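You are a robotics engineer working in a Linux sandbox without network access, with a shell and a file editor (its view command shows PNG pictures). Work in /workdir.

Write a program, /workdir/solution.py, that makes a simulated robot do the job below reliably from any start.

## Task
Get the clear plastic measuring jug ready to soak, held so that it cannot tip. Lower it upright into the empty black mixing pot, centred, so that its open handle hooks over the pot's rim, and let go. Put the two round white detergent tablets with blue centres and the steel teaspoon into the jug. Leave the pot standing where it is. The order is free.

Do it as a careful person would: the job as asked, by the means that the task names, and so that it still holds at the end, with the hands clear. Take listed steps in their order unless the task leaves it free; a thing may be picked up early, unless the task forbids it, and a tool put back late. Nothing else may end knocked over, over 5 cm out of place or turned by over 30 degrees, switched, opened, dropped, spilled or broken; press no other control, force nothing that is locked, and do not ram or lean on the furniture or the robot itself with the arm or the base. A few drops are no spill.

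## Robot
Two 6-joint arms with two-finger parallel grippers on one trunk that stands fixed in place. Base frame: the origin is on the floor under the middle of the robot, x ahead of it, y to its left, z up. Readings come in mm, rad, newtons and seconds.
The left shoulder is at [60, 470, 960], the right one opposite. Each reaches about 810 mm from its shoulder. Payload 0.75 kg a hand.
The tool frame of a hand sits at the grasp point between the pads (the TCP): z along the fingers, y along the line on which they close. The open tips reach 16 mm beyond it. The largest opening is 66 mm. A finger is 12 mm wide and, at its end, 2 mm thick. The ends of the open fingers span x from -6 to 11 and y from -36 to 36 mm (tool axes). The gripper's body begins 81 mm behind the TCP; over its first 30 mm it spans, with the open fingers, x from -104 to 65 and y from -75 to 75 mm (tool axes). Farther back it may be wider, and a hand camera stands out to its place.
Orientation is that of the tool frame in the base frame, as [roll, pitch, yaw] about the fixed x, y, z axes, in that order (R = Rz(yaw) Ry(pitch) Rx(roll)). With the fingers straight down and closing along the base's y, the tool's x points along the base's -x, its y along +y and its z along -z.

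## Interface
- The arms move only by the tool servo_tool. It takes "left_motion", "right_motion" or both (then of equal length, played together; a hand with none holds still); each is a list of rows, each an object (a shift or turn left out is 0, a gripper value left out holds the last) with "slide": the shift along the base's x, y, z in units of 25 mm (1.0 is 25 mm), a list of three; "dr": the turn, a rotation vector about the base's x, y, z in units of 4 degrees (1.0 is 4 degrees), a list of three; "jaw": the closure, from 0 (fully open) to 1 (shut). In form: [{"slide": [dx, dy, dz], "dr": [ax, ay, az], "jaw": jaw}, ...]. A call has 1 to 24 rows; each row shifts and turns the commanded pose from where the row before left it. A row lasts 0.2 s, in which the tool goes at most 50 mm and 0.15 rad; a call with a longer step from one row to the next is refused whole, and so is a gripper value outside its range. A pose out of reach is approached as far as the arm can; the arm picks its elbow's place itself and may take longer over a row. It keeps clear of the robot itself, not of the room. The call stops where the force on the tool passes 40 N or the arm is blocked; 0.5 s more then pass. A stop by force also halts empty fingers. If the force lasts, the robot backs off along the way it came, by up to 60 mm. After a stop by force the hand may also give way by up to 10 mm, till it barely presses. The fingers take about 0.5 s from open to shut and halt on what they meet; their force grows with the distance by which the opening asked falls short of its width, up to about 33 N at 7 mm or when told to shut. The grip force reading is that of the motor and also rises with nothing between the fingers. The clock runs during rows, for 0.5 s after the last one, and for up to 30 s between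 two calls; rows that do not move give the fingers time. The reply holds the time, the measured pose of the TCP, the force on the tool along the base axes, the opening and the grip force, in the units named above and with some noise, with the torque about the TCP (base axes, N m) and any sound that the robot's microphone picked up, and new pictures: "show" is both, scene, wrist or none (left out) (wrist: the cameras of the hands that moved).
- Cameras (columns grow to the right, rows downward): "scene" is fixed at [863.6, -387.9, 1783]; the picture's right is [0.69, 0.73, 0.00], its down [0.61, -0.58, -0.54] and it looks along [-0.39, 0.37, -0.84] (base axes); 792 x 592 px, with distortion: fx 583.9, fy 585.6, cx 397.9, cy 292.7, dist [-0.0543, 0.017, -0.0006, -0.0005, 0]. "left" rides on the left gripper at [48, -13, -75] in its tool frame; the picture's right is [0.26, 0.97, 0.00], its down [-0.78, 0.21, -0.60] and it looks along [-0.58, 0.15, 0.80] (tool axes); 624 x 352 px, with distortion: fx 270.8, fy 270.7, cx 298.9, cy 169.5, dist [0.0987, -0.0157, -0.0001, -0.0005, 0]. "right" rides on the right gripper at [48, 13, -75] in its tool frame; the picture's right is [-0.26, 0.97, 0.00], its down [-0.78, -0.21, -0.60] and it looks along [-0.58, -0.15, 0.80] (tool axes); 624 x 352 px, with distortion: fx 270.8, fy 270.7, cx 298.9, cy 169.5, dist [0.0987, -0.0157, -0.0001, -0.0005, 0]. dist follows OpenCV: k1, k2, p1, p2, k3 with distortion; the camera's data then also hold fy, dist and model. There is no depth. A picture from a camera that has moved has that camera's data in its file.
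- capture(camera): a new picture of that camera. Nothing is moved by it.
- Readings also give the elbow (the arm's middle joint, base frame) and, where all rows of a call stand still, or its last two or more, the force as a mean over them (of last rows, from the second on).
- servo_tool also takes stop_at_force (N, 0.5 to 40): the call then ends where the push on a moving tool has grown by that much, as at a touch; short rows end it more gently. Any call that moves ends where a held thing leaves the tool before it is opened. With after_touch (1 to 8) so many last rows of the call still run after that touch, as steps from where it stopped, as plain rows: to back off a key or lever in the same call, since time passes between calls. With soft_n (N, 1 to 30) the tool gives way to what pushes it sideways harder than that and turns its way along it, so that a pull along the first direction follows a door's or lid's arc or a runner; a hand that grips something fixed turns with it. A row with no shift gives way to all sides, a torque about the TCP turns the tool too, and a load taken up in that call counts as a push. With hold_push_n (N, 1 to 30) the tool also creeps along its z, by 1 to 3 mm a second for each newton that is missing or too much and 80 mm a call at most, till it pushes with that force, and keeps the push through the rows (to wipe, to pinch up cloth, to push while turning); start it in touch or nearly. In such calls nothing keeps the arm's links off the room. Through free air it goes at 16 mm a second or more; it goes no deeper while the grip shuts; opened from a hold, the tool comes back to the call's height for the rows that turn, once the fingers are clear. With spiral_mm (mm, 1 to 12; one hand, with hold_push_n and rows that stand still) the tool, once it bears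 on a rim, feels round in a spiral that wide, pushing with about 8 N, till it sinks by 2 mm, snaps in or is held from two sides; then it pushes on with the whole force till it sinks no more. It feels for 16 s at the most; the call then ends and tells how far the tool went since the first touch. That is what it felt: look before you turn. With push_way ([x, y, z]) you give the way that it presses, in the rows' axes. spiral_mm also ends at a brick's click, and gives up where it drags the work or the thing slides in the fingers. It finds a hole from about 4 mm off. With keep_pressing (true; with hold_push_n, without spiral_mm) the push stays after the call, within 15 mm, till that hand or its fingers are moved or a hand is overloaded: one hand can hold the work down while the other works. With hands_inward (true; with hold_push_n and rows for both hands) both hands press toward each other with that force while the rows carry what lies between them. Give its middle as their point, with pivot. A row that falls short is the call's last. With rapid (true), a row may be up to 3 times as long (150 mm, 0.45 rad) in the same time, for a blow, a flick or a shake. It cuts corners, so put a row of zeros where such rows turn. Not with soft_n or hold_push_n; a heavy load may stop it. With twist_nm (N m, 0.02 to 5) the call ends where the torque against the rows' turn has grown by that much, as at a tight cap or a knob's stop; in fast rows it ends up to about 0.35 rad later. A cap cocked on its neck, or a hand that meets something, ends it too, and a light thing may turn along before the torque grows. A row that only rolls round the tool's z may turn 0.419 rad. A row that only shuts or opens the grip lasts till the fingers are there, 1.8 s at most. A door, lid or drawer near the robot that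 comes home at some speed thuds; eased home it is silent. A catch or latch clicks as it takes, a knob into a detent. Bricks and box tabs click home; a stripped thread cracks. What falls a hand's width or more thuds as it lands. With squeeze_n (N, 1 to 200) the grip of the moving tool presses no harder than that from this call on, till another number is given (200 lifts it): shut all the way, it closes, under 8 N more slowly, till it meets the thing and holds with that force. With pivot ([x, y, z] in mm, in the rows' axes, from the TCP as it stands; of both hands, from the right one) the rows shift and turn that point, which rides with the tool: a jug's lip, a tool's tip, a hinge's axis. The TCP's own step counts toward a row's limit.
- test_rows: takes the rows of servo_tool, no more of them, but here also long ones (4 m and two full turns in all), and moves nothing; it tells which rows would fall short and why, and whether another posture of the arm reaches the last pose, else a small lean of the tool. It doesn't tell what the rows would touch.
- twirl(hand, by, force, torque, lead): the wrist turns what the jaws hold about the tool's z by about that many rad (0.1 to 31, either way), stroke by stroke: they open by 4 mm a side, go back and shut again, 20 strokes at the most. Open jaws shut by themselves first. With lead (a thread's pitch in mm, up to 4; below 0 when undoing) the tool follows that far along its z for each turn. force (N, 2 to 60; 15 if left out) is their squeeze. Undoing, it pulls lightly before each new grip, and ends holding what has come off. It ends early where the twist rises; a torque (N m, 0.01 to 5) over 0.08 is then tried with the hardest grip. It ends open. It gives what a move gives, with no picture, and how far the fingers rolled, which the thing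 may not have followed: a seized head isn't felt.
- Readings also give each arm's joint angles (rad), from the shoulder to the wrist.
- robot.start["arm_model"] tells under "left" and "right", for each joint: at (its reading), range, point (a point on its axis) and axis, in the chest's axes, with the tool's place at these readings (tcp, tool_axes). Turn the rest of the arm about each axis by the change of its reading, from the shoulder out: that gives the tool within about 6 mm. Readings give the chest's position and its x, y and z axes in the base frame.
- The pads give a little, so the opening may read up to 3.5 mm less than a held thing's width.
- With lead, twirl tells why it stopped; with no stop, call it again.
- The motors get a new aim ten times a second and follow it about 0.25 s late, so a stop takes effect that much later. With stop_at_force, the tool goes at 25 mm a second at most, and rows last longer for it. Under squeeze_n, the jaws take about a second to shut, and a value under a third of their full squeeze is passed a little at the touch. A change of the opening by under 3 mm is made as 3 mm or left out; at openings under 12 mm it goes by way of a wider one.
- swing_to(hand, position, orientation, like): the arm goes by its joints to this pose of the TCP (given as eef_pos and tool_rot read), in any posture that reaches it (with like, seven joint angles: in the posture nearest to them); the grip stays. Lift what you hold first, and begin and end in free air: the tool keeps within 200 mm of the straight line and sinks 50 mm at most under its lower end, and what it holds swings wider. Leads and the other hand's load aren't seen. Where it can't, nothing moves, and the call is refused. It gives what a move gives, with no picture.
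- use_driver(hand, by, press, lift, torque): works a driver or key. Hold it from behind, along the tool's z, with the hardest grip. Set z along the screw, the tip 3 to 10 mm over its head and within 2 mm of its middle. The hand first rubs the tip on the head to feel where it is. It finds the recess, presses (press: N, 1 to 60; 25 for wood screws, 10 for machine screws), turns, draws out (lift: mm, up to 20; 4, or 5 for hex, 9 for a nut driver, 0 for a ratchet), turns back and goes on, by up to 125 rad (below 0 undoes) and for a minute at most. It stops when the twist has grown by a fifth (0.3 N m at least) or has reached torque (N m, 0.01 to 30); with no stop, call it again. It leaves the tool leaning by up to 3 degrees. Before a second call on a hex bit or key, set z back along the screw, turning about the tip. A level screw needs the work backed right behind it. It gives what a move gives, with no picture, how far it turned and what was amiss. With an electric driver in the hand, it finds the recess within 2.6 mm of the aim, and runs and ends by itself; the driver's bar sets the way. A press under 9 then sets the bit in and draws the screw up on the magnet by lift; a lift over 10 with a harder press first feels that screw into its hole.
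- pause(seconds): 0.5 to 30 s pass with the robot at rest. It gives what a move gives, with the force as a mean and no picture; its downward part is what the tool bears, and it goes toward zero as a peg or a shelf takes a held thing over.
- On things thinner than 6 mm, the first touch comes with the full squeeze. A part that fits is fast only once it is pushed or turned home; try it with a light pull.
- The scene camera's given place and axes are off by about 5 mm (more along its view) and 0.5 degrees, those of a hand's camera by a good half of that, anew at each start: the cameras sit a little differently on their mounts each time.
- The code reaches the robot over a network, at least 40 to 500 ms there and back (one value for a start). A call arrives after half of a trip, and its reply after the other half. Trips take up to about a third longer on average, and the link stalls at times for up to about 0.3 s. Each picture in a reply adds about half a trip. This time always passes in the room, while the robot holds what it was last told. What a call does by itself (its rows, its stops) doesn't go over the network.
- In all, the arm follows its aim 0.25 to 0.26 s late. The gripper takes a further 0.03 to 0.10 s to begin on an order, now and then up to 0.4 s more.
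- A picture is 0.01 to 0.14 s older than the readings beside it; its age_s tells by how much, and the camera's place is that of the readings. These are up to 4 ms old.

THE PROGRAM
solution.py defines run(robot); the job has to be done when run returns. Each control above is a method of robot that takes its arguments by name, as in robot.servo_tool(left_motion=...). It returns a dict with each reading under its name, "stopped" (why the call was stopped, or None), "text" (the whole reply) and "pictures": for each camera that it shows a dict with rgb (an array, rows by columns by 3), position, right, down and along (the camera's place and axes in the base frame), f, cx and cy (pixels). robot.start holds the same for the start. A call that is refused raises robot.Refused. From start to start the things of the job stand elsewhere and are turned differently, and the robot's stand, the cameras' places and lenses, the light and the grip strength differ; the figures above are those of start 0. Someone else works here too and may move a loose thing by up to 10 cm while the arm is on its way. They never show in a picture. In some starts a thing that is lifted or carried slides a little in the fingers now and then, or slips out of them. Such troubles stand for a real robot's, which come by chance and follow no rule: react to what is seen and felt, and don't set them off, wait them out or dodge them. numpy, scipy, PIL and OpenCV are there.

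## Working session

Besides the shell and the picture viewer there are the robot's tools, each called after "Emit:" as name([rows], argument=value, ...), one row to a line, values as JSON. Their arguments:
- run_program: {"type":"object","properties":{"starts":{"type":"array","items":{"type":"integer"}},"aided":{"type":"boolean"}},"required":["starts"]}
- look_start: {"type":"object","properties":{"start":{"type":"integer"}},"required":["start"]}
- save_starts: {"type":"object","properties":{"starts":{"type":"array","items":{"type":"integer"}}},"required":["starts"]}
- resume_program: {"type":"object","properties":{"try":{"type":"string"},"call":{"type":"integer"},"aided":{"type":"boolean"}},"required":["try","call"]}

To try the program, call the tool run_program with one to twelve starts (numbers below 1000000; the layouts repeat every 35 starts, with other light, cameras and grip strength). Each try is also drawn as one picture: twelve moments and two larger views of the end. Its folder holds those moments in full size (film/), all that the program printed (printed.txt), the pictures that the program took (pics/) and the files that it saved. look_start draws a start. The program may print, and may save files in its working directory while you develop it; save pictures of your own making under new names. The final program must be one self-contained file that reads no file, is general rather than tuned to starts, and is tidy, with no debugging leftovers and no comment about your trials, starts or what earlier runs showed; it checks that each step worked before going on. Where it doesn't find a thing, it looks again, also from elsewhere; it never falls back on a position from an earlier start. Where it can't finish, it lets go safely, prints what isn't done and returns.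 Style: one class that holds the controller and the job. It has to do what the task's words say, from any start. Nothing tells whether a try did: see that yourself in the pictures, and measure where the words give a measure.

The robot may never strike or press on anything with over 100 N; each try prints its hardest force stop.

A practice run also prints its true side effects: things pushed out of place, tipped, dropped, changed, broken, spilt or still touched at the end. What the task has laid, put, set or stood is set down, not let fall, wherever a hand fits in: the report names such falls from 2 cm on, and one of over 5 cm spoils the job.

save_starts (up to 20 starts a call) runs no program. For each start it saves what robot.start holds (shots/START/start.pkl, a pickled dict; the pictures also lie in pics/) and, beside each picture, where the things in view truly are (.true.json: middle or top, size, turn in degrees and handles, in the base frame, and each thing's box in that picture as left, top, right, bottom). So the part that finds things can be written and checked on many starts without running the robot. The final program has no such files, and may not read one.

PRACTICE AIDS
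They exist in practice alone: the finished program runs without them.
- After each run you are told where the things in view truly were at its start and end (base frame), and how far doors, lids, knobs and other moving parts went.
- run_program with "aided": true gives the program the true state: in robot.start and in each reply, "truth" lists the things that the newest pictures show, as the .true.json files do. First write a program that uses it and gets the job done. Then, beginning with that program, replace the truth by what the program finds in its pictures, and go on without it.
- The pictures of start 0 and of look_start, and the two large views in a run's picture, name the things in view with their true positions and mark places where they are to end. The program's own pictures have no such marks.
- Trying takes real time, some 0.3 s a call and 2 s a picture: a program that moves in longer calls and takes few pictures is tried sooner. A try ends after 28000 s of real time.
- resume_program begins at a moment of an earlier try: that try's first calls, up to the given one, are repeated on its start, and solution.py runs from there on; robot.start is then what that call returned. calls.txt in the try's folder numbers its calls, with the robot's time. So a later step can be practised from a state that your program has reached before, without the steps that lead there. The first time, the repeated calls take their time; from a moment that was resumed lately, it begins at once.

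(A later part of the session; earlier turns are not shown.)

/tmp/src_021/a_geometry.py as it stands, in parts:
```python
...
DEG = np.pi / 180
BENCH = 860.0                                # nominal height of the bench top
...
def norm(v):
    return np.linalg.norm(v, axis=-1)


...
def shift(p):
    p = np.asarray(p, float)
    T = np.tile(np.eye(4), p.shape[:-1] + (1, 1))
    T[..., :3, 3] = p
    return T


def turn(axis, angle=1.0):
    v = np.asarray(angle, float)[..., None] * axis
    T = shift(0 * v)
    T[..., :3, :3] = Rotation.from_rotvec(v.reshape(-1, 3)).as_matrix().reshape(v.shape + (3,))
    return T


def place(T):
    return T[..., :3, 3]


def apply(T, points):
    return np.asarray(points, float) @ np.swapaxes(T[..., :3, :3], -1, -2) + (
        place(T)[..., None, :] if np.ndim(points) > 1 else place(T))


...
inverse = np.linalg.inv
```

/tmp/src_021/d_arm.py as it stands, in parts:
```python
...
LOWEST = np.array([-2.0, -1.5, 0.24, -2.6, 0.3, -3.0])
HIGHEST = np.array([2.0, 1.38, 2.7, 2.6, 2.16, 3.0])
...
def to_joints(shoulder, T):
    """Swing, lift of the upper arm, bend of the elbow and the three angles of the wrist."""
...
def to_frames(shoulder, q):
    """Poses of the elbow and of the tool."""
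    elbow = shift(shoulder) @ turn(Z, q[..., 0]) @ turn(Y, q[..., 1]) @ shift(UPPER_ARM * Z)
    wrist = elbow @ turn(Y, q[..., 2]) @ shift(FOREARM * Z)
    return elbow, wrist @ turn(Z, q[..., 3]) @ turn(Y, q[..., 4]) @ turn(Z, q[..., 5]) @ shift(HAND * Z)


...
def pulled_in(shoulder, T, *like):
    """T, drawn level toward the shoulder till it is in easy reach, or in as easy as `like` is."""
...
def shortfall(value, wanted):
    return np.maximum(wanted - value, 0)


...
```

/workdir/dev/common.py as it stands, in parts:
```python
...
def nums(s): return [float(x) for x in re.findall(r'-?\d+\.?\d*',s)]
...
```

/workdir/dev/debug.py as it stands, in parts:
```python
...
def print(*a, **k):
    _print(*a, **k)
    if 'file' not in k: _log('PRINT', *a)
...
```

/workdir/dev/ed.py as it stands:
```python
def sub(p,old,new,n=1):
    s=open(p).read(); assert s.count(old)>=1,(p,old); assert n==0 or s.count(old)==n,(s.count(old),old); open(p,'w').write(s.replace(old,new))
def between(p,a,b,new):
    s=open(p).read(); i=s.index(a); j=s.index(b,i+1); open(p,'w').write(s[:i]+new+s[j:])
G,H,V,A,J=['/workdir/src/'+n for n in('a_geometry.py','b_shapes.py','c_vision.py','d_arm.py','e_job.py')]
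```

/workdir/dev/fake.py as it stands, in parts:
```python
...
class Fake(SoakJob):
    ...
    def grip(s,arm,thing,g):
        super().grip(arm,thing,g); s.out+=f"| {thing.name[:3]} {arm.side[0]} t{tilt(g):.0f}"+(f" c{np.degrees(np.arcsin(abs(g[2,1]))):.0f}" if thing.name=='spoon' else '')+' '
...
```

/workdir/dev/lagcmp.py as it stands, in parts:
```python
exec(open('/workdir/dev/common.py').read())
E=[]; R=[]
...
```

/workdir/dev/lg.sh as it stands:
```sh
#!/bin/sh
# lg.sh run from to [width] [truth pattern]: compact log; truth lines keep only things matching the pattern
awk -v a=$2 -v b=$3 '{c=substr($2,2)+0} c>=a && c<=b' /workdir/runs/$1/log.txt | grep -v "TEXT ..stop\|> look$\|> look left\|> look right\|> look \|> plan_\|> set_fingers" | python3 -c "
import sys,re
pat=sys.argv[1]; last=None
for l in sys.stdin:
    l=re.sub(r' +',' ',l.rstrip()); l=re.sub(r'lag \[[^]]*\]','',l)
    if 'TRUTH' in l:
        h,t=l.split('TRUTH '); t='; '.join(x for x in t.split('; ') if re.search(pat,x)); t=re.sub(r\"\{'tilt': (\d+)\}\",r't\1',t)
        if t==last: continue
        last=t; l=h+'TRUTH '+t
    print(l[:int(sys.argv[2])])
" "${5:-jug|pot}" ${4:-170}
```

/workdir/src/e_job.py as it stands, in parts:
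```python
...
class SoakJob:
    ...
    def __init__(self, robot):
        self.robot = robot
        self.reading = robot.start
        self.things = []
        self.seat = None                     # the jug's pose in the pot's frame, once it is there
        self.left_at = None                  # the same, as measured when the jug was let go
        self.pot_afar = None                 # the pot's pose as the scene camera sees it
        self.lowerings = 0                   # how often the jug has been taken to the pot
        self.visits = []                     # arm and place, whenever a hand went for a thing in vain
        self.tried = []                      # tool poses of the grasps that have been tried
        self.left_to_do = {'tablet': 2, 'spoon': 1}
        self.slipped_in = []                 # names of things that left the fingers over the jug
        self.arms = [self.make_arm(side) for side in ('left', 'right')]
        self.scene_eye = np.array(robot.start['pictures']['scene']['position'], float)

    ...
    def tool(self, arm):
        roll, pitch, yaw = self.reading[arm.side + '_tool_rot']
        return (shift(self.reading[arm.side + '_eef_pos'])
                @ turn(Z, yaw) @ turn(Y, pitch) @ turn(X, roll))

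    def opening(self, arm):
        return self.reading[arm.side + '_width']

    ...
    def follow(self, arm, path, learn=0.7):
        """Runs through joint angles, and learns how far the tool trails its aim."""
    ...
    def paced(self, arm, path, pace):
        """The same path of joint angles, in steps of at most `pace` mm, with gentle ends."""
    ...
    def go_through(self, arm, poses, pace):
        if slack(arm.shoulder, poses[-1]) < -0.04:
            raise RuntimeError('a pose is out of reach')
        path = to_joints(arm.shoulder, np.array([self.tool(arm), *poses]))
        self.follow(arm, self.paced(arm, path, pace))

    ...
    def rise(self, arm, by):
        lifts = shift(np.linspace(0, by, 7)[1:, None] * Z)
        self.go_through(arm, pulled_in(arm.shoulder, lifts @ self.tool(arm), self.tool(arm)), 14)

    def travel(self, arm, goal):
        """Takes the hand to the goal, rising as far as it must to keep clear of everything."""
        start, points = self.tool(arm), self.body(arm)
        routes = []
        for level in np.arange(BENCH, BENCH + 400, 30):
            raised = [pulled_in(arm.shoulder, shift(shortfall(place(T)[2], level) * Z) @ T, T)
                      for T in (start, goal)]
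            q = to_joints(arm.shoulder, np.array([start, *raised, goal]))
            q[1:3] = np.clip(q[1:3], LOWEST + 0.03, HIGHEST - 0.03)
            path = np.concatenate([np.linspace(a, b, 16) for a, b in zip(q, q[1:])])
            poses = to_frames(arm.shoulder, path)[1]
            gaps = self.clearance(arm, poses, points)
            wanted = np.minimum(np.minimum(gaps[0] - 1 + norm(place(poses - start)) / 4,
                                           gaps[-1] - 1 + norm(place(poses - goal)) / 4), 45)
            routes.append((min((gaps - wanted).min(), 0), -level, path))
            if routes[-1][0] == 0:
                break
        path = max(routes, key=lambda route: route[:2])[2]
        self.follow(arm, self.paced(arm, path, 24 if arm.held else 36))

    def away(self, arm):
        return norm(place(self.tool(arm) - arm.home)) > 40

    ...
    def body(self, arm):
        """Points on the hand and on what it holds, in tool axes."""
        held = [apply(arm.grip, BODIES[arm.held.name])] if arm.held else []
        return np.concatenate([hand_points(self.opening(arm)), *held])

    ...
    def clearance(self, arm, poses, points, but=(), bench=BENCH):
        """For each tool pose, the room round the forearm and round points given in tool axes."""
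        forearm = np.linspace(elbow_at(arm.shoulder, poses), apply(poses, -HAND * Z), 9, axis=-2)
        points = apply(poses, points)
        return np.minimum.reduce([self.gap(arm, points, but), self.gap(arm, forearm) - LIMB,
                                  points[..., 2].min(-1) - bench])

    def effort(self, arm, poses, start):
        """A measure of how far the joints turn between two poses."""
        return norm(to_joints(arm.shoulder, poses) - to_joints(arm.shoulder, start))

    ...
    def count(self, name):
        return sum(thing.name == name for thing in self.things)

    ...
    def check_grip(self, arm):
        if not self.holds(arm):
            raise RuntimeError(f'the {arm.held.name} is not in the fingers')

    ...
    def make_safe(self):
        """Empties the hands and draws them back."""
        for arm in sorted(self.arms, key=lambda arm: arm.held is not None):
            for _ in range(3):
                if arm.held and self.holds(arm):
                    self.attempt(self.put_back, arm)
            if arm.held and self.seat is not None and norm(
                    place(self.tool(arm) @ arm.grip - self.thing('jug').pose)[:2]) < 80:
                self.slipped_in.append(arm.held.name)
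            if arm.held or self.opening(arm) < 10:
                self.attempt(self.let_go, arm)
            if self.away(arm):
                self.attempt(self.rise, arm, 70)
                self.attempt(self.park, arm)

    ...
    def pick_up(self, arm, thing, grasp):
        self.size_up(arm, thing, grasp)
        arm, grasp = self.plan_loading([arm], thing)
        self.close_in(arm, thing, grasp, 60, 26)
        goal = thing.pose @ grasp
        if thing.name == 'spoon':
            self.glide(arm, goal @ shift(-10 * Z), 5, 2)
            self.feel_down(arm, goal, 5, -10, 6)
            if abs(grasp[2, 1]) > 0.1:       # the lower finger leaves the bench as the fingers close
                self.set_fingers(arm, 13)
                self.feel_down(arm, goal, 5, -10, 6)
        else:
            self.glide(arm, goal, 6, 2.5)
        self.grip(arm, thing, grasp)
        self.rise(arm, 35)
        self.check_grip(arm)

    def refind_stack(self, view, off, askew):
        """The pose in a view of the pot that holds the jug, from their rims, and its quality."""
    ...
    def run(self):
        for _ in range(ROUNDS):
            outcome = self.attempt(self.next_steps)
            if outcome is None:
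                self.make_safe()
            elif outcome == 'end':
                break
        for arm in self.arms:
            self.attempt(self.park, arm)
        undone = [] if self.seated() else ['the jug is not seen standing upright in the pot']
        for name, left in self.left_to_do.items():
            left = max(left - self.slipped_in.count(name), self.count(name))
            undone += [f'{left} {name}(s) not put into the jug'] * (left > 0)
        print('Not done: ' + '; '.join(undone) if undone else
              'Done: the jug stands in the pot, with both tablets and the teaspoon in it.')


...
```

```bash
cd /workdir; cat > dev/drops.py <<'E'
exec(open('/workdir/dev/common.py').read())
for f in sorted(glob.glob('/workdir/runs/%s_start*/log.txt'%sys.argv[1])):
    L=open(f).read().split('\n'); print(f.split('/')[-2]); org=None
    def items(l,name): return [(np.array(nums(m[0])).astype(int),int(m[1])) for m in re.findall(name+r" (\[[^]]*\]) yaw \S+ \{'tilt': (\d+)",l)]
    for i,l in enumerate(L):
        if 'TRUTH' in l and org is None:
            org=[np.array(nums(m)) for m in re.findall(r'tablet (\[[^]]*\]) yaw 45.0',l)][0]; pot=items(l,'pot')[0][0]
            uv=lambda p:(apply(inverse(shift([org[0]+297,org[1]+240,0])@turn(Z,45*DEG)),np.r_[p[:2],0])[:2]*[1,-1]+[568,435]).astype(int)
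            print('  pot',pot[:2],'edge dist',uv(pot))
        if 'DROPPED' in l or ('STOPPED' in l and 'left the tool' in l):
            name=l.split('DROPPED ')[1].split()[0] if 'DROPPED' in l else '(?:tablet|spoon)'
            p=np.array(nums(l[l.index('['):])[:3]) if 'DROPPED' in l else np.zeros(3)
            t=next((x for x in L[i:] if 'TRUTH' in x),'')
            print('  ',l.split()[1],name[:3],p.astype(int),'edge',uv(p),'->',*[f'{a}t{b}' for a,b in items(t,name)])
E
python3 dev/drops.py 023
```

```text
023_start80
  pot [478 -17] edge dist [124 224]
   c81 tab [ 494 -187 1130] edge [ 15 356] -> [643 -92 868]t0 [ 651 -143  880]t90
   c148 spo [ 511  -76 1157] edge [105 290] -> [487 -19 943]t135
   c184 tab [ 584 -101 1101] edge [139 359] -> [586 -66 868]t180 [692 -90 880]t90
023_start81
  pot [ 424 -128] edge dist [ 58 215]
   c81 tab [ 465 -233 1095] edge [ 13 318] -> [ 643 -163  868]t0 [ 608 -570    8]t180
   c101 tab [ 584 -187 1079] edge [129 370] -> [ 570 -194  868]t0
   c121 tab [ 475 -180 1094] edge [ 57 288] -> [ 736 -497  868]t180
   c154 spo [ 517 -193 1162] edge [ 77 327] -> [ 661 -263  868]t176
   c207 spo [ 495 -187 1151] edge [ 66 308] -> [ 589 -125  867]t18
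023_start82
  pot [380 223] edge dist [ 75 135]
   c71 tab [ 398  186 1183] edge [ 62 175] -> [643 120 868]t0 [467 117 868]t0
   c98 tab [ 426   78 1083] edge [  5 270] -> [643 120 868]t0 [ 138 -293    8]t0
   c120 tab [ 495  163 1133] edge [114 259] -> [505 155 880]t90 [ 138 -293    8]t0
   c164 spo [ 505  -31 1172] edge [-15 404] -> [ 338 -938    7]t18
023_start83
  pot [373 -67] edge dist [ 65 135]
   c74 tab [ 321 -255 1259] edge [-104  232] -> [ 643 -163  868]t0 [ 350 -251    8]t0
   c93 tab [ 430  -89 1137] edge [ 90 192] -> [ 454 -107  868]t0
   c115 tab [ 439 -118 1009] edge [ 75 219] -> [ 444 -114  868]t0
   c180 spo [ 549 -231  934] edge [ 73 376] -> [ 539 -209  867]t13
   c214 spo [ 442 -132 1143] edge [ 67 230] -> [ 517 -190  867]t18
023_start84
  pot [350  19] edge dist [ 59 109]
   c70 tab [ 394  -75 1125] edge [ 23 206] ->
   c91 tab [ 334 -145 1189] edge [-67 214] -> [643 -92 868]t0 [ 314 -144    8]t180
   c112 tab [ 591 -130 1105] edge [124 385] -> [ 584 -153  868]t0 [ 314 -144    8]t180
   c169 spo [ 554 -288 1105] edge [-13 471] -> [ 704 -587    7]t13
023_start85
  pot [443 -11] edge dist [104 195]
   c79 tab [ 485 -160 1113] edge [ 28 331] -> [643 -92 868]t0 [ 500 -154  868]t0
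   c101 tab [ 484 -163 1095] edge [ 25 333] -> [643 -92 868]t0 [272 -32   8]t0
   c122 tab [ 425 -109 1226] edge [ 22 253] -> [540 112   8]t180
   c148 spo [ 511 -313 1159] edge [-60 458] -> [ 643 -227    7]t5
023_start86
  pot [323  62] edge dist [ 70 109]
   c78 tab [ 445 -153 1064] edge [  4 347] -> [608 -57 868]t0 [ 333 -134    8]t0
   c100 tab [ 512  -75 1134] edge [108 339] -> [524 -42 868]t0
   c120 tab [ 391  -15 1138] edge [ 64 211] -> [400   4 868]t180
   c156 spo [ 430  -73 1187] edge [ 50 281] -> [537 129 867]t13
   c339 spo [ 497  151 1056] edge [257 169] -> [358 418   8]t176
023_start87
  pot [387   0] edge dist [ 72 148]
   c74 tab [ 421  -46 1128] edge [ 63 205] -> [643 -92 868]t0 [587   6 868]t0
   c94 tab [ 393   97 1263] edge [146  84] -> [643 -92 868]t0 [390 118 868]t180
   c114 tab [ 403   62 1088] edge [128 116] -> [643 -92 868]t0 [551 272 868]t180
   c197 spo [ 661 -273 1039] edge [ 72 536] -> [ 585 -229  868]t176
   c245 spo [ 477 -270 1188] edge [-54 403] -> [803 -60   7]t0
```

View /workdir/runs/023_start85/pics/001_scene.png

```text
The path /workdir/runs/023_start85/pics/001_scene.png does not exist. Please provide a valid path.
```

```bash
cd /workdir; sh dev/lg.sh 023_start80 81 112 150 "tablet|pot" | grep -v "width\|> go_and_look\|track tablet" | cut -c7- | head -50
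```

```text
 c81 TEXT ['heard: thud']
 c81 DROPPED tablet [494.3 -187.1 1130.7 | -178.1 19.4 -143.3]
 c81 PRINT Trouble: dropped on purpose
 c81 > make_safe
 c81 > let_go right
 c82 > rise right 70
 c83 > travel right [300.0 -469.8 1159.9 | 180.0 0.0 180.0]
 c84 at [-3.4 0.6 4.1] [ 1. -0.5 0.1]  F [12.7 0.9 9.8] w 60.0
 c84 > survey {}
 c85 TRUTH pot [479. -24. 927.] yaw 50.0 t0; tablet [643. -92. 868.] yaw 45.0 t0; tablet [ 651. -143. 880.] yaw -139.0 t90
 c85 track o106 d085 q=0.70 [487.8 -26.8 894.1 | -3.5 1.6 84.9] moved [ 0.6 -0.2 0.2] [-0.1 0.1 0.5]
 c85 pot [481.7 -27.2 863.4 | 0.0 0.0 -0.0]
 c85 jug [487.2 -26.5 893.9 | -3.5 1.5 84.4]
 c85 tablet [646.9 -96.4 860.1 | 0.0 0.0 -0.0]
 c85 spoon [699.8 -227.1 859.9 | 0.0 0.0 164.9]
 c85 seat [5.5 0.6 30.5 | -3.5 1.5 84.4]
 c85 > look_into_jug right
 c86 > travel right [457.5 -60.8 1145.2 | 151.0 -40.1 117.7]
 c87 at [ 2.9 -0.2 -5.8] [ 0.2 -0.6 0.3]  F [-13.4 -9.8 -5.5] w 66.0
 c88 track o146 d088 q=0.77 [487.2 -28.4 852.0 | -1.0 -1.6 0.0] moved [ 5.5 -1.3 -11.3] [-1. -1.6 -0. ]
 c88 > pick_up right tablet [-3.5 -4.2 19.6 | -180.0 45.0 -130.0]
 c88 > size_up right tablet [-3.5 -4.2 19.6 | -180.0 45.0 -130.0]
 c89 > travel right [594.2 -144.0 970.7 | 136.1 -21.8 146.3]
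 c90 at [ 1.3 -1.4 -2.8] [-0. 0.6 0.1]  F [5.7 1.6 6.4] w 66.0
 c91 > close_in right tablet [-2.7 -4.7 19.6 | -180.0 45.0 -120.0] 60 26
 c91 > travel right [614.9 -132.9 914.3 | -178.2 45.0 -118.7]
 c92 at [-1.8 1.4 -2.4] [-1.5 0.4 -0.1]  F [5.2 2. 6. ] w 66.0
 c93 TRUTH pot [479. -24. 927.] yaw 50.0 t0; tablet [643. -92. 868.] yaw 45.0 t0; tablet [ 652. -143. 879.] yaw -137.0 t90
 c93 > glide right [624.9 -110.2 891.9 | -176.2 45.2 -117.3] 12 2.5
 c97 at [ 4.4 0.9 17.1] [ 0.7 -2.2 0.2]  F [6.5 2.4 8.1] w 66.0
 c98 TRUTH pot [479. -24. 927.] yaw 50.0 t0; tablet [643. -92. 868.] yaw 45.0 t0; tablet [ 669. -121. 879.] yaw 118.0 t90
 c99 > glide right [635.6 -94.3 873.9 | -175.6 45.1 -116.9] 6 2.5
 c100 PRINT Trouble: the right hand has not got where it was sent
 c100 > make_safe
 c100 > rise right 70
 c101 PRINT Trouble: the right hand has not got where it was sent
 c101 > travel right [300.0 -469.8 1159.9 | 180.0 0.0 180.0]
 c102 at [-1.5 1.2 12. ] [ 1.4 -0.2 -0.2]  F [13.3 0.2 11.1] w 66.0
 c102 > survey {}
 c103 TRUTH pot [479. -24. 927.] yaw 50.0 t0; tablet [643. -92. 868.] yaw 45.0 t0; tablet [ 672. -113. 880.] yaw 43.0 t90
 c103 track o106 d103 q=0.70 [487.5 -26.6 894.1 | -3.4 1.6 84.8] moved [ 0.3 -0.1 0.2] [-0.1 0.1 0.3]
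 c103 pot [481.7 -27.1 863.3 | 0.0 0.0 -0.0]
 c103 jug [487.2 -26.5 893.8 | -3.5 1.5 84.4]
 c103 tablet [647.0 -96.4 860.1 | 0.0 0.0 0.0]
 c103 spoon [699.8 -227.1 859.8 | 0.0 0.0 164.9]
 c103 seat [5.5 0.6 30.5 | -3.5 1.5 84.4]
 c103 > look_into_jug right
 c104 > travel right [457.5 -60.8 1145.1 | 151.0 -40.1 117.7]
 c105 at [ 2.9 -1.5 -5. ] [ 0.2 -0.5 0. ]  F [-17.3 -13.5 -10.5] w 66.0
 c106 track o146 d106 q=0.78 [487.2 -28.1 852.1 | -1.0 -1.6 0.0] moved [ 5.5 -1. -11.2] [-1. -1.6 -0. ]
```

```bash
cd /workdir; for s in 80 83 86 87; do echo $s; grep TRUTH runs/023_start$s/log.txt | sed -E 's/^ *([0-9.]+) (c[0-9]+).*pot (\[[^]]*\]).*/\2 \3/' | grep "^c" | python3 -c "
import sys,re,numpy as np
last=None
for l in sys.stdin:
    p=np.array([float(x) for x in re.findall(r'-?\d+\.',l)])
    if last is None or np.linalg.norm(p-last)>2.5: print(l.strip(),end='; '); last=p
print()"; done
```

```text
80
c2 [478. -17. 927.]; c55 [481. -19. 927.]; c61 [479. -24. 927.]; 
83
c1 [373. -67. 927.]; c119 [366. -65. 927.]; c139 [356. -61. 927.]; 
86
c1 [323.  62. 927.]; c226 [291.  88. 927.]; 
87
c2 [387.   0. 927.]; c46 [388.  -4. 927.]; 
```

```bash
cd /workdir; sh dev/lg.sh 023_start80 38 62 150 "jug|pot" | grep -v "> go_and_look\|track \|> jug_from" | cut -c7- | head -40; echo;  sh dev/lg.sh 023_start86 195 232 150 "spoon|pot" | grep -v "> go_and_look" | cut -c7- | head -60
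```

```text
c38 TRUTH jug [ 479. 2. 1003.] yaw 87.0 t0; pot [478. -17. 927.] yaw 52.0 t0
c39 => jug in pot [-0.3 3.7 71.0 | -0.0 0.4 86.9]
c39 > glide left [425.4 -21.9 1045.5 | -177.3 -50.2 -81.0] 7 2
c42 at [-0.5 0.3 1.3] [ 0. -0.2 -0. ]  F [-15.4 14.9 -6.8] w 6.0
c43 TRUTH jug [480. 3. 978.] yaw 87.0 t0; pot [478. -17. 927.] yaw 52.0 t0
c44 TRUTH jug [480. 2. 978.] yaw 87.0 t0; pot [478. -17. 927.] yaw 52.0 t0
c44 => jug in pot [1.4 4.5 45.9 | -0.3 0.1 87.2]
c44 > glide left [424.3 -22.5 1038.1 | -177.3 -50.0 -81.0] 7 2
c45 at [0.6 0.1 1.4] [-0.1 0.2 0.2]  F [ 2.1 -0.8 5.2] w 6.0
c45 > feel_down left [424.3 -22.5 1038.1 | -177.3 -50.0 -81.0] -3 -14.0 2.5
c54 at [ -0.8 -0.5 -11.2] [-0.4 -0.5 -0.4]  F [ 5.3 -4.1 6.3] w 6.0
c55 TRUTH jug [486. 0. 964.] yaw 85.0 t6; pot [481. -19. 927.] yaw 51.0 t0
c56 => jug in pot [7.0 1.4 32.3 | -4.8 0.5 85.5]
c56 > glide left [423.5 -23.0 1031.5 | -176.6 -50.5 -81.9] 5 1.5
c58 at [-0.8 -0.2 0. ] [ 0.2 0.3 -0.3]  F [ 1.4 -1.2 -4.4] w 5.7
c58 > let_go left
c59 width 20.7 grip 0.0
c59 > rise left 50
c61 TRUTH jug [481. -6. 962.] yaw 84.0 t2; pot [479. -24. 927.] yaw 50.0 t0
c62 => jug in pot [5.5 0.6 30.5 | -3.5 1.5 84.4]
c62 > survey {}
c62 > travel left [300.0 470.2 1159.9 | 180.0 0.0 180.0]

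 c195 at [-1.5 -0.7 3.7] [ 0.2 -0.5 -0.1]  F [11.6 -0.2 9.6] w 65.8
 c196 width 66.0 grip 0.0
 c196 > travel right [494.0 -296.1 1091.3 | 171.8 13.8 -159.0]
 c197 at [ 2.2 -1.4 -5.5] [-0.4 0.8 -0.1]  F [-17.8 -7. -7.6] w 66.0
 c198 TRUTH pot [325. 62. 927.] yaw -31.0 t0; teaspoon [537. 129. 867.] yaw -138.0 t13
 c198 > travel right [300.0 -469.9 1160.0 | 180.0 0.0 180.0]
 c199 at [-1.6 1.9 5.8] [ 0.2 -0.8 0.1]  F [11.2 0.9 10. ] w 66.0
 c200 width 65.8 grip 0.2
 c200 > travel left [361.5 383.8 1127.1 | -173.1 4.0 165.6]
 c201 at [ 1.1 0.4 -0.4] [-0.1 0.4 0.1]  F [-12.1 2.6 -9.1] w 65.8
 c202 > travel left [300.0 470.1 1160.0 | 180.0 0.0 180.0]
 c203 at [-1.2 -0.8 2.1] [-0. -0.3 -0.3]  F [12.2 -1.6 8.1] w 65.8
 c204 width 66.0 grip 0.0
 c204 > travel right [366.1 -388.1 1122.2 | 173.1 4.0 -165.6]
 c205 at [ 2.3 -0.3 -2.3] [ 0.1 -0.1 0. ]  F [-9.2 -2.5 -5.8] w 66.0
 c206 > travel right [300.0 -469.9 1160.0 | 180.0 0.0 180.0]
 c207 at [-1.9 0.1 2.4] [ 0.3 -0.2 0.1]  F [11.4 1.4 9.1] w 66.0
 c207 pot [314.2 58.2 858.3 | 0.0 0.0 0.0]
 c207 jug [320.1 57.2 891.2 | 1.1 -0.9 -23.4]
 c207 spoon [538.7 107.3 859.2 | 0.0 0.0 -133.6]
 c207 tablet [408.5 -7.6 858.8 | 0.0 0.0 -0.0]
 c207 seat [5.9 -0.9 32.9 | 1.1 -0.9 -23.4]
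 c207 > look_into_jug right
 c208 width 66.0 grip 0.0
 c208 > travel right [304.3 25.2 1137.7 | 157.2 -33.8 131.0]
 c209 at [ 1.8 -0.7 -8.7] [-0.7 0.4 0.6]  F [-10.5 -18.5 -9.4] w 66.0
 c210 track o146 d210 q=0.69 [312.1 51.7 854.9 | -0.9 3.3 -0.0] moved [-2.1 -6.5 -3.4] [-0.9 3.3 0. ]
 c210 > pick_up right tablet [4.7 -8.2 16.4 | 180.0 -39.0 120.0]
 c210 > size_up right tablet [4.7 -8.2 16.4 | 180.0 -39.0 120.0]
 c211 width 66.0 grip 0.0
 c211 > travel right [448.9 -67.5 971.6 | 180.0 -56.0 112.3]
 c212 at [-0.2 0.7 -0.5] [1.1 0.1 0.2]  F [4.9 2.8 5.4] w 66.0
 c213 track o70 d213 q=0.81 [394.1 -0.4 864.3 | 0.2 0.8 0.0] moved [-20. 11.6 9.2] [ 0.2 0.8 -0. ]
 c213 > close_in right tablet [4.7 -8.2 16.4 | 180.0 -39.0 120.0] 60 26
 c213 > travel right [418.6 -41.5 926.9 | -179.2 -39.5 119.5]
 c214 at [ 0.7 -1.4 -1.7] [-0.2 0.3 -0.3]  F [-17.7 -15.1 -1.4] w 66.0
 c215 track o70 d215 q=0.82 [398.9 0.0 860.8 | 0.0 0.9 -0.0] moved [ 4.8 0.4 -3.5] [-0.1 0.1 -0. ]
 c215 > glide right [412.3 -22.4 897.1 | -179.0 -39.4 119.4] 12 2.5
 c216 at [-0.8 -0.8 -0.9] [0.1 0.1 0.2]  F [-17.2 -14.2 0.5] w 66.0
 c217 track o70 d217 q=0.82 [400.4 0.9 861.1 | 0.2 1.0 0.0] moved [1.6 0.8 0.3] [0.1 0.1 0. ]
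 c218 width 66.0 grip 0.2
 c218 > glide right [405.5 -7.4 877.3 | -179.0 -39.6 119.4] 6 2.5
 c219 at [-0.7 -0.5 -0.1] [-0.2 0. -0.1]  F [-17.4 -16.2 1.1] w 66.0
 c219 > grip right tablet [4.7 -8.2 16.4 | 180.0 -39.0 120.0]
 c220 width 38.5 grip 16.7
 c220 > rise right 35
 c221 > put_in_jug right
 c221 > look_at_load right
 c222 track o70 d222 q=0.83 [400.9 2.8 888.0 | 0.3 -0.6 -0.2] moved [ 0.7 1. -0. ] [ 0.8 -2.3 -0. ]
 c222 > travel right [331.2 62.6 1093.4 | -180.0 36.0 -116.9]
 c225 at [-0.9 3.2 5.9] [-0.6 -1.6 -0.5]  F [2.3 5.3 8.7] w 38.5
 c225 > look_at_load right
 c226 TRUTH pot [291. 88. 927.] yaw -46.0 t0; teaspoon [537. 129. 867.] yaw -138.0 t13
 c226 track o70 d226 q=0.75 [338.7 80.8 1083.0 | -78.5 -28.4 149.1] moved [ 2.9 2.9 -2.5] [ 3.9 -1.8 0. ]
 c226 track o146 d226 q=0.20 [314.4 54.0 859.5 | -0.8 3.2 -0.0] moved [2.3 2.4 4.5] [ 0.1 -0.1 -0. ]
 c227 track pot d227 q=0.31 [302.9 53.3 857.7 | -0.0 0.0 0.0] moved [-11.4 -4.9 -0.6] [-0. 0. -0.]
 c227 track pot d227 q=0.72 [282.7 78.6 850.9 | -0.0 0.0 0.0] moved [-31.5 20.4 -7.5] [-0. 0. 0.]
 c227 PRINT Trouble: the pot is not where it was
 c227 > make_safe
 c227 > put_back right
```

```bash
cd /workdir; python3 - <<'E'
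import sys; sys.path.insert(0,'dev')
from ed import *
between(J,"    def travel(self, arm, goal):","    def away(",'''    def low_route(self, arm, goal):
        """Tool poses that take a held thing straight across the bench, no higher than it must."""
        ends = np.array([self.tool(arm), goal])
        poses = to_frames(arm.shoulder, np.linspace(*to_joints(arm.shoulder, ends), 20))[1]
        line = np.linspace(*place(ends @ arm.grip), 20)
        line[:, 2] = min(line[[0, -1], 2])
        lifts = shift(np.arange(0, 300, 12)[:, None, None] * Z)
        poses = pulled_in(arm.shoulder, lifts @ shift(line - place(poses @ arm.grip)) @ poses, *ends)
        barred = self.spare_room(arm, poses, goal) < 0
        least = np.max(barred[:-1] * np.arange(1, len(lifts))[:, None], 0)
        least = np.max([least, np.r_[0, least[:-1]], np.r_[least[1:], 0]], 0)
        least = np.minimum(np.maximum.accumulate(least), np.maximum.accumulate(least[::-1])[::-1])
        return poses[least, range(len(line))]

    def routes(self, arm, goal):
        """Lists of tool poses by which the hand may go to the goal, the lowest first."""
        if arm.held:
            yield self.low_route(arm, goal)
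        for level in np.arange(BENCH, BENCH + 400, 30):
            yield [pulled_in(arm.shoulder, shift(shortfall(place(T)[2], level) * Z) @ T, T)
                   for T in (self.tool(arm), goal)]

    def travel(self, arm, goal):
        """Takes the hand to the goal by the first route that keeps clear, else by the clearest."""
        options = []
        for route in self.routes(arm, goal):
            q = to_joints(arm.shoulder, np.array([self.tool(arm), *route, goal]))
            q[1:-1] = np.clip(q[1:-1], LOWEST + 0.03, HIGHEST - 0.03)
            path = np.concatenate([np.linspace(a, b, 2 + int(12 * norm(b - a)))
                                   for a, b in zip(q, q[1:])])
            room = self.spare_room(arm, to_frames(arm.shoulder, path)[1], goal).min()
            options.append((room, path))
            if room > -3:
                break
        path = max(options, key=lambda option: option[0])[1]
        self.follow(arm, self.paced(arm, path, 30 if arm.held else 36))

''')
sub(J,'''    def effort(self, arm, poses, start):''','''    def spare_room(self, arm, poses, goal):
        """How much more room than wanted there is on the way; less is wanted near its ends."""
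        points, wanted = self.body(arm), 45
        for T in (self.tool(arm), goal):
            wanted = np.minimum(wanted, self.clearance(arm, T, points) + norm(place(poses - T)) / 4)
        return self.clearance(arm, poses, points) - wanted

    def effort(self, arm, poses, start):''')
sub(J,'''        self.grip(arm, thing, grasp)
        self.rise(arm, 35)
        self.check_grip(arm)
''','''        self.grip(arm, thing, grasp)
        lifted = shift(8 * Z) @ self.tool(arm)
        self.go_through(arm, [lifted, lifted @ shift(-45 * Z)], 14)
        self.check_grip(arm)
''')
sub(J,'''        self.slipped_in = []                 # names of things that left the fingers over the jug
''','')
between(J,"            if arm.held and self.seat is not None and norm(","            if arm.held or self.opening(arm) < 10:","")
sub(J,'''            left = max(left - self.slipped_in.count(name), self.count(name))
            undone += [f'{left} {name}(s) not put into the jug'] * (left > 0)
''','''            if self.count(name):
                undone.append(f'{self.count(name)} {name}(s) still on the bench')
            if left > self.count(name):
                undone.append(f'{left - self.count(name)} {name}(s) not found, '
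                              'and not seen to go into the jug')
''')
E
sed -n 60,75p dev/fake.py
```

```text
  for i in range(int(sys.argv[1]),int(sys.argv[2])):
    t0=time.time(); j=Fake(i,int(sys.argv[3]) if len(sys.argv)>3 else None); msgs=[]
    print=lambda *a: msgs.append(' '.join(map(str,a)))
    j.run(); lim={'bend':62,'things':12,'slack':-1,'body-bench':12,'carcass':30}
    builtins.print(f'{i:2d}',j.out,*[f'!{k} {v:.0f} {w}' for k,(v,w) in j.worst.items() if v<lim[k]],*{m for m in msgs if 'Done' not in m},'' if j.box else 'nobox',flush=True)
```

```bash
cd /workdir && wc -l src/*.py && cat dev/build.sh
```

```text
   83 src/a_geometry.py
  105 src/b_shapes.py
  275 src/c_vision.py
  154 src/d_arm.py
  791 src/e_job.py
 1408 total
#!/bin/sh
cd /workdir; cat src/[a-e]_*.py > solution.py; [ "$1" = final ] || cat dev/debug.py >> solution.py; python3 -c "import ast;ast.parse(open('solution.py').read())"
```

```bash
cd /workdir && cat src/a_geometry.py src/d_arm.py
```

```text
"""Stands the measuring jug in the mixing pot, then puts the tablets and the teaspoon into it.

Things are found by laying outlines of their shapes over the edges in the pictures. The scene
camera tells roughly where they are; every grasp and release is then steered by a hand's camera,
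so that errors in the arm's readings cancel. Lengths are in mm, angles in rad, poses 4 x 4.
"""
import itertools
from types import SimpleNamespace

import cv2
import numpy as np
from scipy.spatial.transform import Rotation

X, Y, Z = np.eye(3)
DEG = np.pi / 180
BENCH = 860.0                                # nominal height of the bench top
WORKSPACE = ((250, 830), (-500, 500))        # x and y that the hands can serve


# ---------------------------------------------------------------- geometry

def norm(v):
    return np.linalg.norm(v, axis=-1)


def unit(v):
    return v / (norm(v)[..., None] + 1e-9)


def dot(a, b):
    return np.sum(a * b, axis=-1, keepdims=True)


def grid(*axes):
    return np.array(list(itertools.product(*axes)), float)


def heading(v):
    return np.arctan2(v[..., 1], v[..., 0])


def shift(p):
    p = np.asarray(p, float)
    T = np.tile(np.eye(4), p.shape[:-1] + (1, 1))
    T[..., :3, 3] = p
    return T


def turn(axis, angle=1.0):
    v = np.asarray(angle, float)[..., None] * axis
    T = shift(0 * v)
    T[..., :3, :3] = Rotation.from_rotvec(v.reshape(-1, 3)).as_matrix().reshape(v.shape + (3,))
    return T


def place(T):
    return T[..., :3, 3]


def apply(T, points):
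    return np.asarray(points, float) @ np.swapaxes(T[..., :3, :3], -1, -2) + (
        place(T)[..., None, :] if np.ndim(points) > 1 else place(T))


def nudged(T, d):
    """T shifted by d[:3] and turned about its own origin by d[3:], both in base axes."""
    return shift(place(T) + d[..., :3]) @ turn(d[..., 3:]) @ shift(-place(T)) @ T


def difference(A, B):
    """The nudge that takes B to A."""
    return np.r_[place(A) - place(B), Rotation.from_matrix(A[:3, :3] @ B[:3, :3].T).as_rotvec()]


def levelled(T):
    return shift(place(T)) @ turn(Z, heading(T[:3, 0]))


def lean(T):
    return np.arccos(np.clip(T[..., 2, 2], -1, 1))


inverse = np.linalg.inv


# ---------------------------------------------------------------- arm and hand

UPPER_ARM, FOREARM, HAND = 305.9, 300.0, 199.7
LIMB = 48.0                                  # half the thickness of the forearm
REACH = 572.0                                # how far the wrist goes from the shoulder with ease
STRAIGHT = 0.85                              # with the elbow bent less, friction reads as a high force
LOWEST = np.array([-2.0, -1.5, 0.24, -2.6, 0.3, -3.0])
HIGHEST = np.array([2.0, 1.38, 2.7, 2.6, 2.16, 3.0])
SAG = np.array([0, -10, -10, 0, 6, 0]) / 1000        # how far the joints trail their aim at rest
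FRICTION = np.array([2, 16, 7, 4, 5, 3]) / 1000      # and how much more when they move
TIP = np.array([3.3, 0, 16])                 # midway between the fingertips, in tool axes
RAIL = grid([-38, 0, 38], range(-75, 76, 25), [-81, -105])      # the two bars of the gripper's body
HOUSING = grid([-104, -82, -60], [-28, 0, 28], [-81, -120])


def attitude(azimuth, tilt, roll):
    """Fingers tilted from straight down toward the azimuth; at no roll the camera is beneath."""
    return turn(Z, azimuth) @ turn(Y, -np.asarray(tilt)) @ np.diag([-1.0, 1, -1, 1]) @ turn(Z, roll)


def to_joints(shoulder, T):
    """Swing, lift of the upper arm, bend of the elbow and the three angles of the wrist."""
    wrist = apply(T, -HAND * Z) - shoulder
    d = np.clip(norm(wrist), 50, UPPER_ARM + FOREARM - 1e-3)
    lift = (np.arctan2(norm(wrist[..., :2]), wrist[..., 2])
            - np.arccos((UPPER_ARM ** 2 + d * d - FOREARM ** 2) / (2 * UPPER_ARM * d)))
    bend = np.arccos((d * d - UPPER_ARM ** 2 - FOREARM ** 2) / (2 * UPPER_ARM * FOREARM))
    M = turn(Y, -lift - bend) @ turn(Z, -heading(wrist)) @ T
    return np.stack([heading(wrist), lift, bend, heading(M[..., 2]), lean(M),
                     np.arctan2(M[..., 2, 1], -M[..., 2, 0])], -1)


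def to_frames(shoulder, q):
    """Poses of the elbow and of the tool."""
    elbow = shift(shoulder) @ turn(Z, q[..., 0]) @ turn(Y, q[..., 1]) @ shift(UPPER_ARM * Z)
    wrist = elbow @ turn(Y, q[..., 2]) @ shift(FOREARM * Z)
    return elbow, wrist @ turn(Z, q[..., 3]) @ turn(Y, q[..., 4]) @ turn(Z, q[..., 5]) @ shift(HAND * Z)


def elbow_at(shoulder, T):
    return place(to_frames(shoulder, to_joints(shoulder, T))[0])


def slack(shoulder, T):
    """How far the joints are from their limits at T; below zero if it cannot be reached."""
    q = to_joints(shoulder, T)
    return np.minimum(q - LOWEST, HIGHEST - q).min(-1)


def pulled_in(shoulder, T, *like):
    """T, drawn level toward the shoulder till it is in easy reach, or in as easy as `like` is."""
    reach = max([REACH] + [norm(apply(other, -HAND * Z) - shoulder) + 3 for other in like])
    wrist = apply(T, -HAND * Z) - shoulder
    level = wrist * [1, 1, 0]
    excess = norm(level) - np.sqrt(np.maximum(min(reach, 600) ** 2 - wrist[..., 2] ** 2, 1e4))
    return shift(-unit(level) * np.maximum(excess, 0)[..., None]) @ T


def finger_parts(opening):
    """Corners of the convex parts of both fingers, in tool axes."""
    blade = [[8, 0, 16], [-2, 0, 16], [8, 3, 16], [20, 26, -40], [-21, 5, -40], [-21, 26, -40],
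             [-27, 6, -58], [22, 32, -56]]
    root = [[31, 4, -48], [27, 27, -50], [33, 4, -62], [28, 30, -62], [0, 6, -62], [0, 6, -48]]
    return [(part + opening / 2 * Y) * [1, side, 1] for part in (blade, root) for side in (-1, 1)]


def hand_points(opening):
    """Points spread over the fingers, the gripper's body and the camera, in tool axes."""
    z = np.linspace(16, -74, 13)
    x_low, x_high, y_low, y_high = (np.interp(-z, [-16, 40, 55], ends) for ends in (
        [-1.4, -22, -33], [8, 20, 33], [0, 5.7, 5], [3, 26, 32]))
    fingers = [np.c_[x, side * (y + opening / 2), z]
               for x in (x_low, x_high) for y in (y_low, y_high) for side in (-1, 1)]
    return np.concatenate([*fingers, RAIL, HOUSING, grid([45, 65], [-32, 0, 32], [-66, -95]),
                           *(44 * circle(8) - back * Z for back in (130, 165, HAND))])


def rod_gap(points, a, b):
    """Distance of points from the line between a and b."""
    share = np.clip(dot(points - a, b - a) / dot(b - a, b - a), 0, 1)
    return norm(points - a - share * (b - a))


def drum_gap(points, foot, radius, height):
    """Distance of points from an upright drum; below zero inside it."""
    out, over = norm(points[..., :2] - foot[:2]) - radius, points[..., 2] - foot[2] - height
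    return np.hypot(np.maximum(out, 0), np.maximum(over, 0)) + np.minimum(np.maximum(out, over), 0)


DRUMS = {                                    # x, radius and height of drums that hold each thing
    'pot': [(0, 79, POT_HEIGHT)],
    'jug': [(0, 60, JUG_HEIGHT), (-50, 22, JUG_HEIGHT), (82, 20, 138)],
    'tablet': [(0, 20, 17)],
    'spoon': [(55, 16, 11), (38, 15, 11), (10, 6, 13), (-15, 6, 10), (-40, 6, 6), (-63, 7, 6)],
}
BODIES = {                                   # points that stand for each thing when it is held
    'jug': np.r_[50 * circle(12), 56 * circle(8) + 90 * Z, HANDLE[::2] + 5 * X],
    'tablet': np.r_[20 * circle(8), 20 * circle(8) + 16 * Z],
    'spoon': np.r_[spoon_middle(np.linspace(-70, 70, 11)), [[47, 15, 8], [47, -15, 8]]],
}
OPENING = {'jug': 40.0, 'tablet': 64.0, 'spoon': 26.0}       # of the fingers as they come down
HELD_OPENING = {'jug': (1.0, 12), 'tablet': (12, 44), 'spoon': (0.5, 16)}


def rim_grasps():
    """Tool poses, in the jug's frame, that pinch its wall with the camera on top."""
    angle, side, tilt = grid([a for a in range(0, 360, 6) if abs(a - 180) > 38], [-1, 1],
                             range(24, 58, 3)).T
    tilt, depth = tilt * DEG, 13.0
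    ahead = np.minimum(0.375 * (depth + 4.7 * np.sin(tilt)) * np.tan(tilt + 20 * DEG), 19)
    tip = np.stack([-ahead ** 2 / 232, side * ahead, 0 * ahead - depth], -1)
    return (turn(Z, angle * DEG) @ shift([58.5, 0, JUG_HEIGHT]) @ turn(Y, 3.8 * DEG) @ shift(tip)
            @ attitude(side * np.pi / 2, tilt, np.pi) @ shift(-TIP))


def tablet_grasps():
    """Tool poses that take a tablet by its sides; tilted fingers reach a little past its middle."""
    azimuth, tilt, roll = grid(range(0, 360, 10), range(0, 56, 3), [0, 180]).T * DEG
    tip = np.outer(5 * np.sin(tilt), X) + 6 * Z
    return turn(Z, azimuth) @ shift(tip) @ attitude(0, tilt, roll) @ shift(-TIP)


def spoon_grasps():
    """Tool poses that pinch the spoon's neck by its edges, with the fingertips on the bench."""
    cant, azimuth, tilt, roll = grid(range(-45, 46, 3), [0, 180], range(0, 46, 5), [0, 180]).T * DEG
    R = turn(X, cant) @ attitude(azimuth, tilt, roll)
    neck = spoon_middle(np.where(azimuth == 0, -12 + 20 * np.abs(cant), 6))
    lowest = apply(R, grid([-4.7, 4.7], [-6, 6], [0]))[..., 2].min(-1)
    bite = (neck[:, 2] + lowest) / -R[:, 2, 2]
    return shift(neck) @ R @ shift(bite[:, None] * Z - TIP)


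def mouth_floor(points, margin=11):
    """The lowest height that points may take when they are lowered into or beside the jug."""
    r = norm(points[..., :2]) + margin
    return np.where(r < 57, np.maximum(36, (r - 48) * JUG_HEIGHT / 9),
                    np.where(r < 103 + 2 * margin, JUG_HEIGHT + margin, 20))


def shortfall(value, wanted):
    return np.maximum(wanted - value, 0)


def strain(shoulder, *poses):
    """The cost of taking all these poses; 1000 or more if one is out of reach."""
    q = np.array([to_joints(shoulder, T) for T in poses])
    room, bend = np.minimum(q - LOWEST, HIGHEST - q).min((0, -1)), q[..., 2].min(0)
    return (300 * shortfall(room, 0.35) ** 2 + 1000 * (room < 0.02)
            + 300 * shortfall(bend, STRAIGHT) ** 2 + 500 * shortfall(bend, 0.58))


GRASPS = {'jug': rim_grasps(), 'tablet': tablet_grasps(), 'spoon': spoon_grasps()}
```

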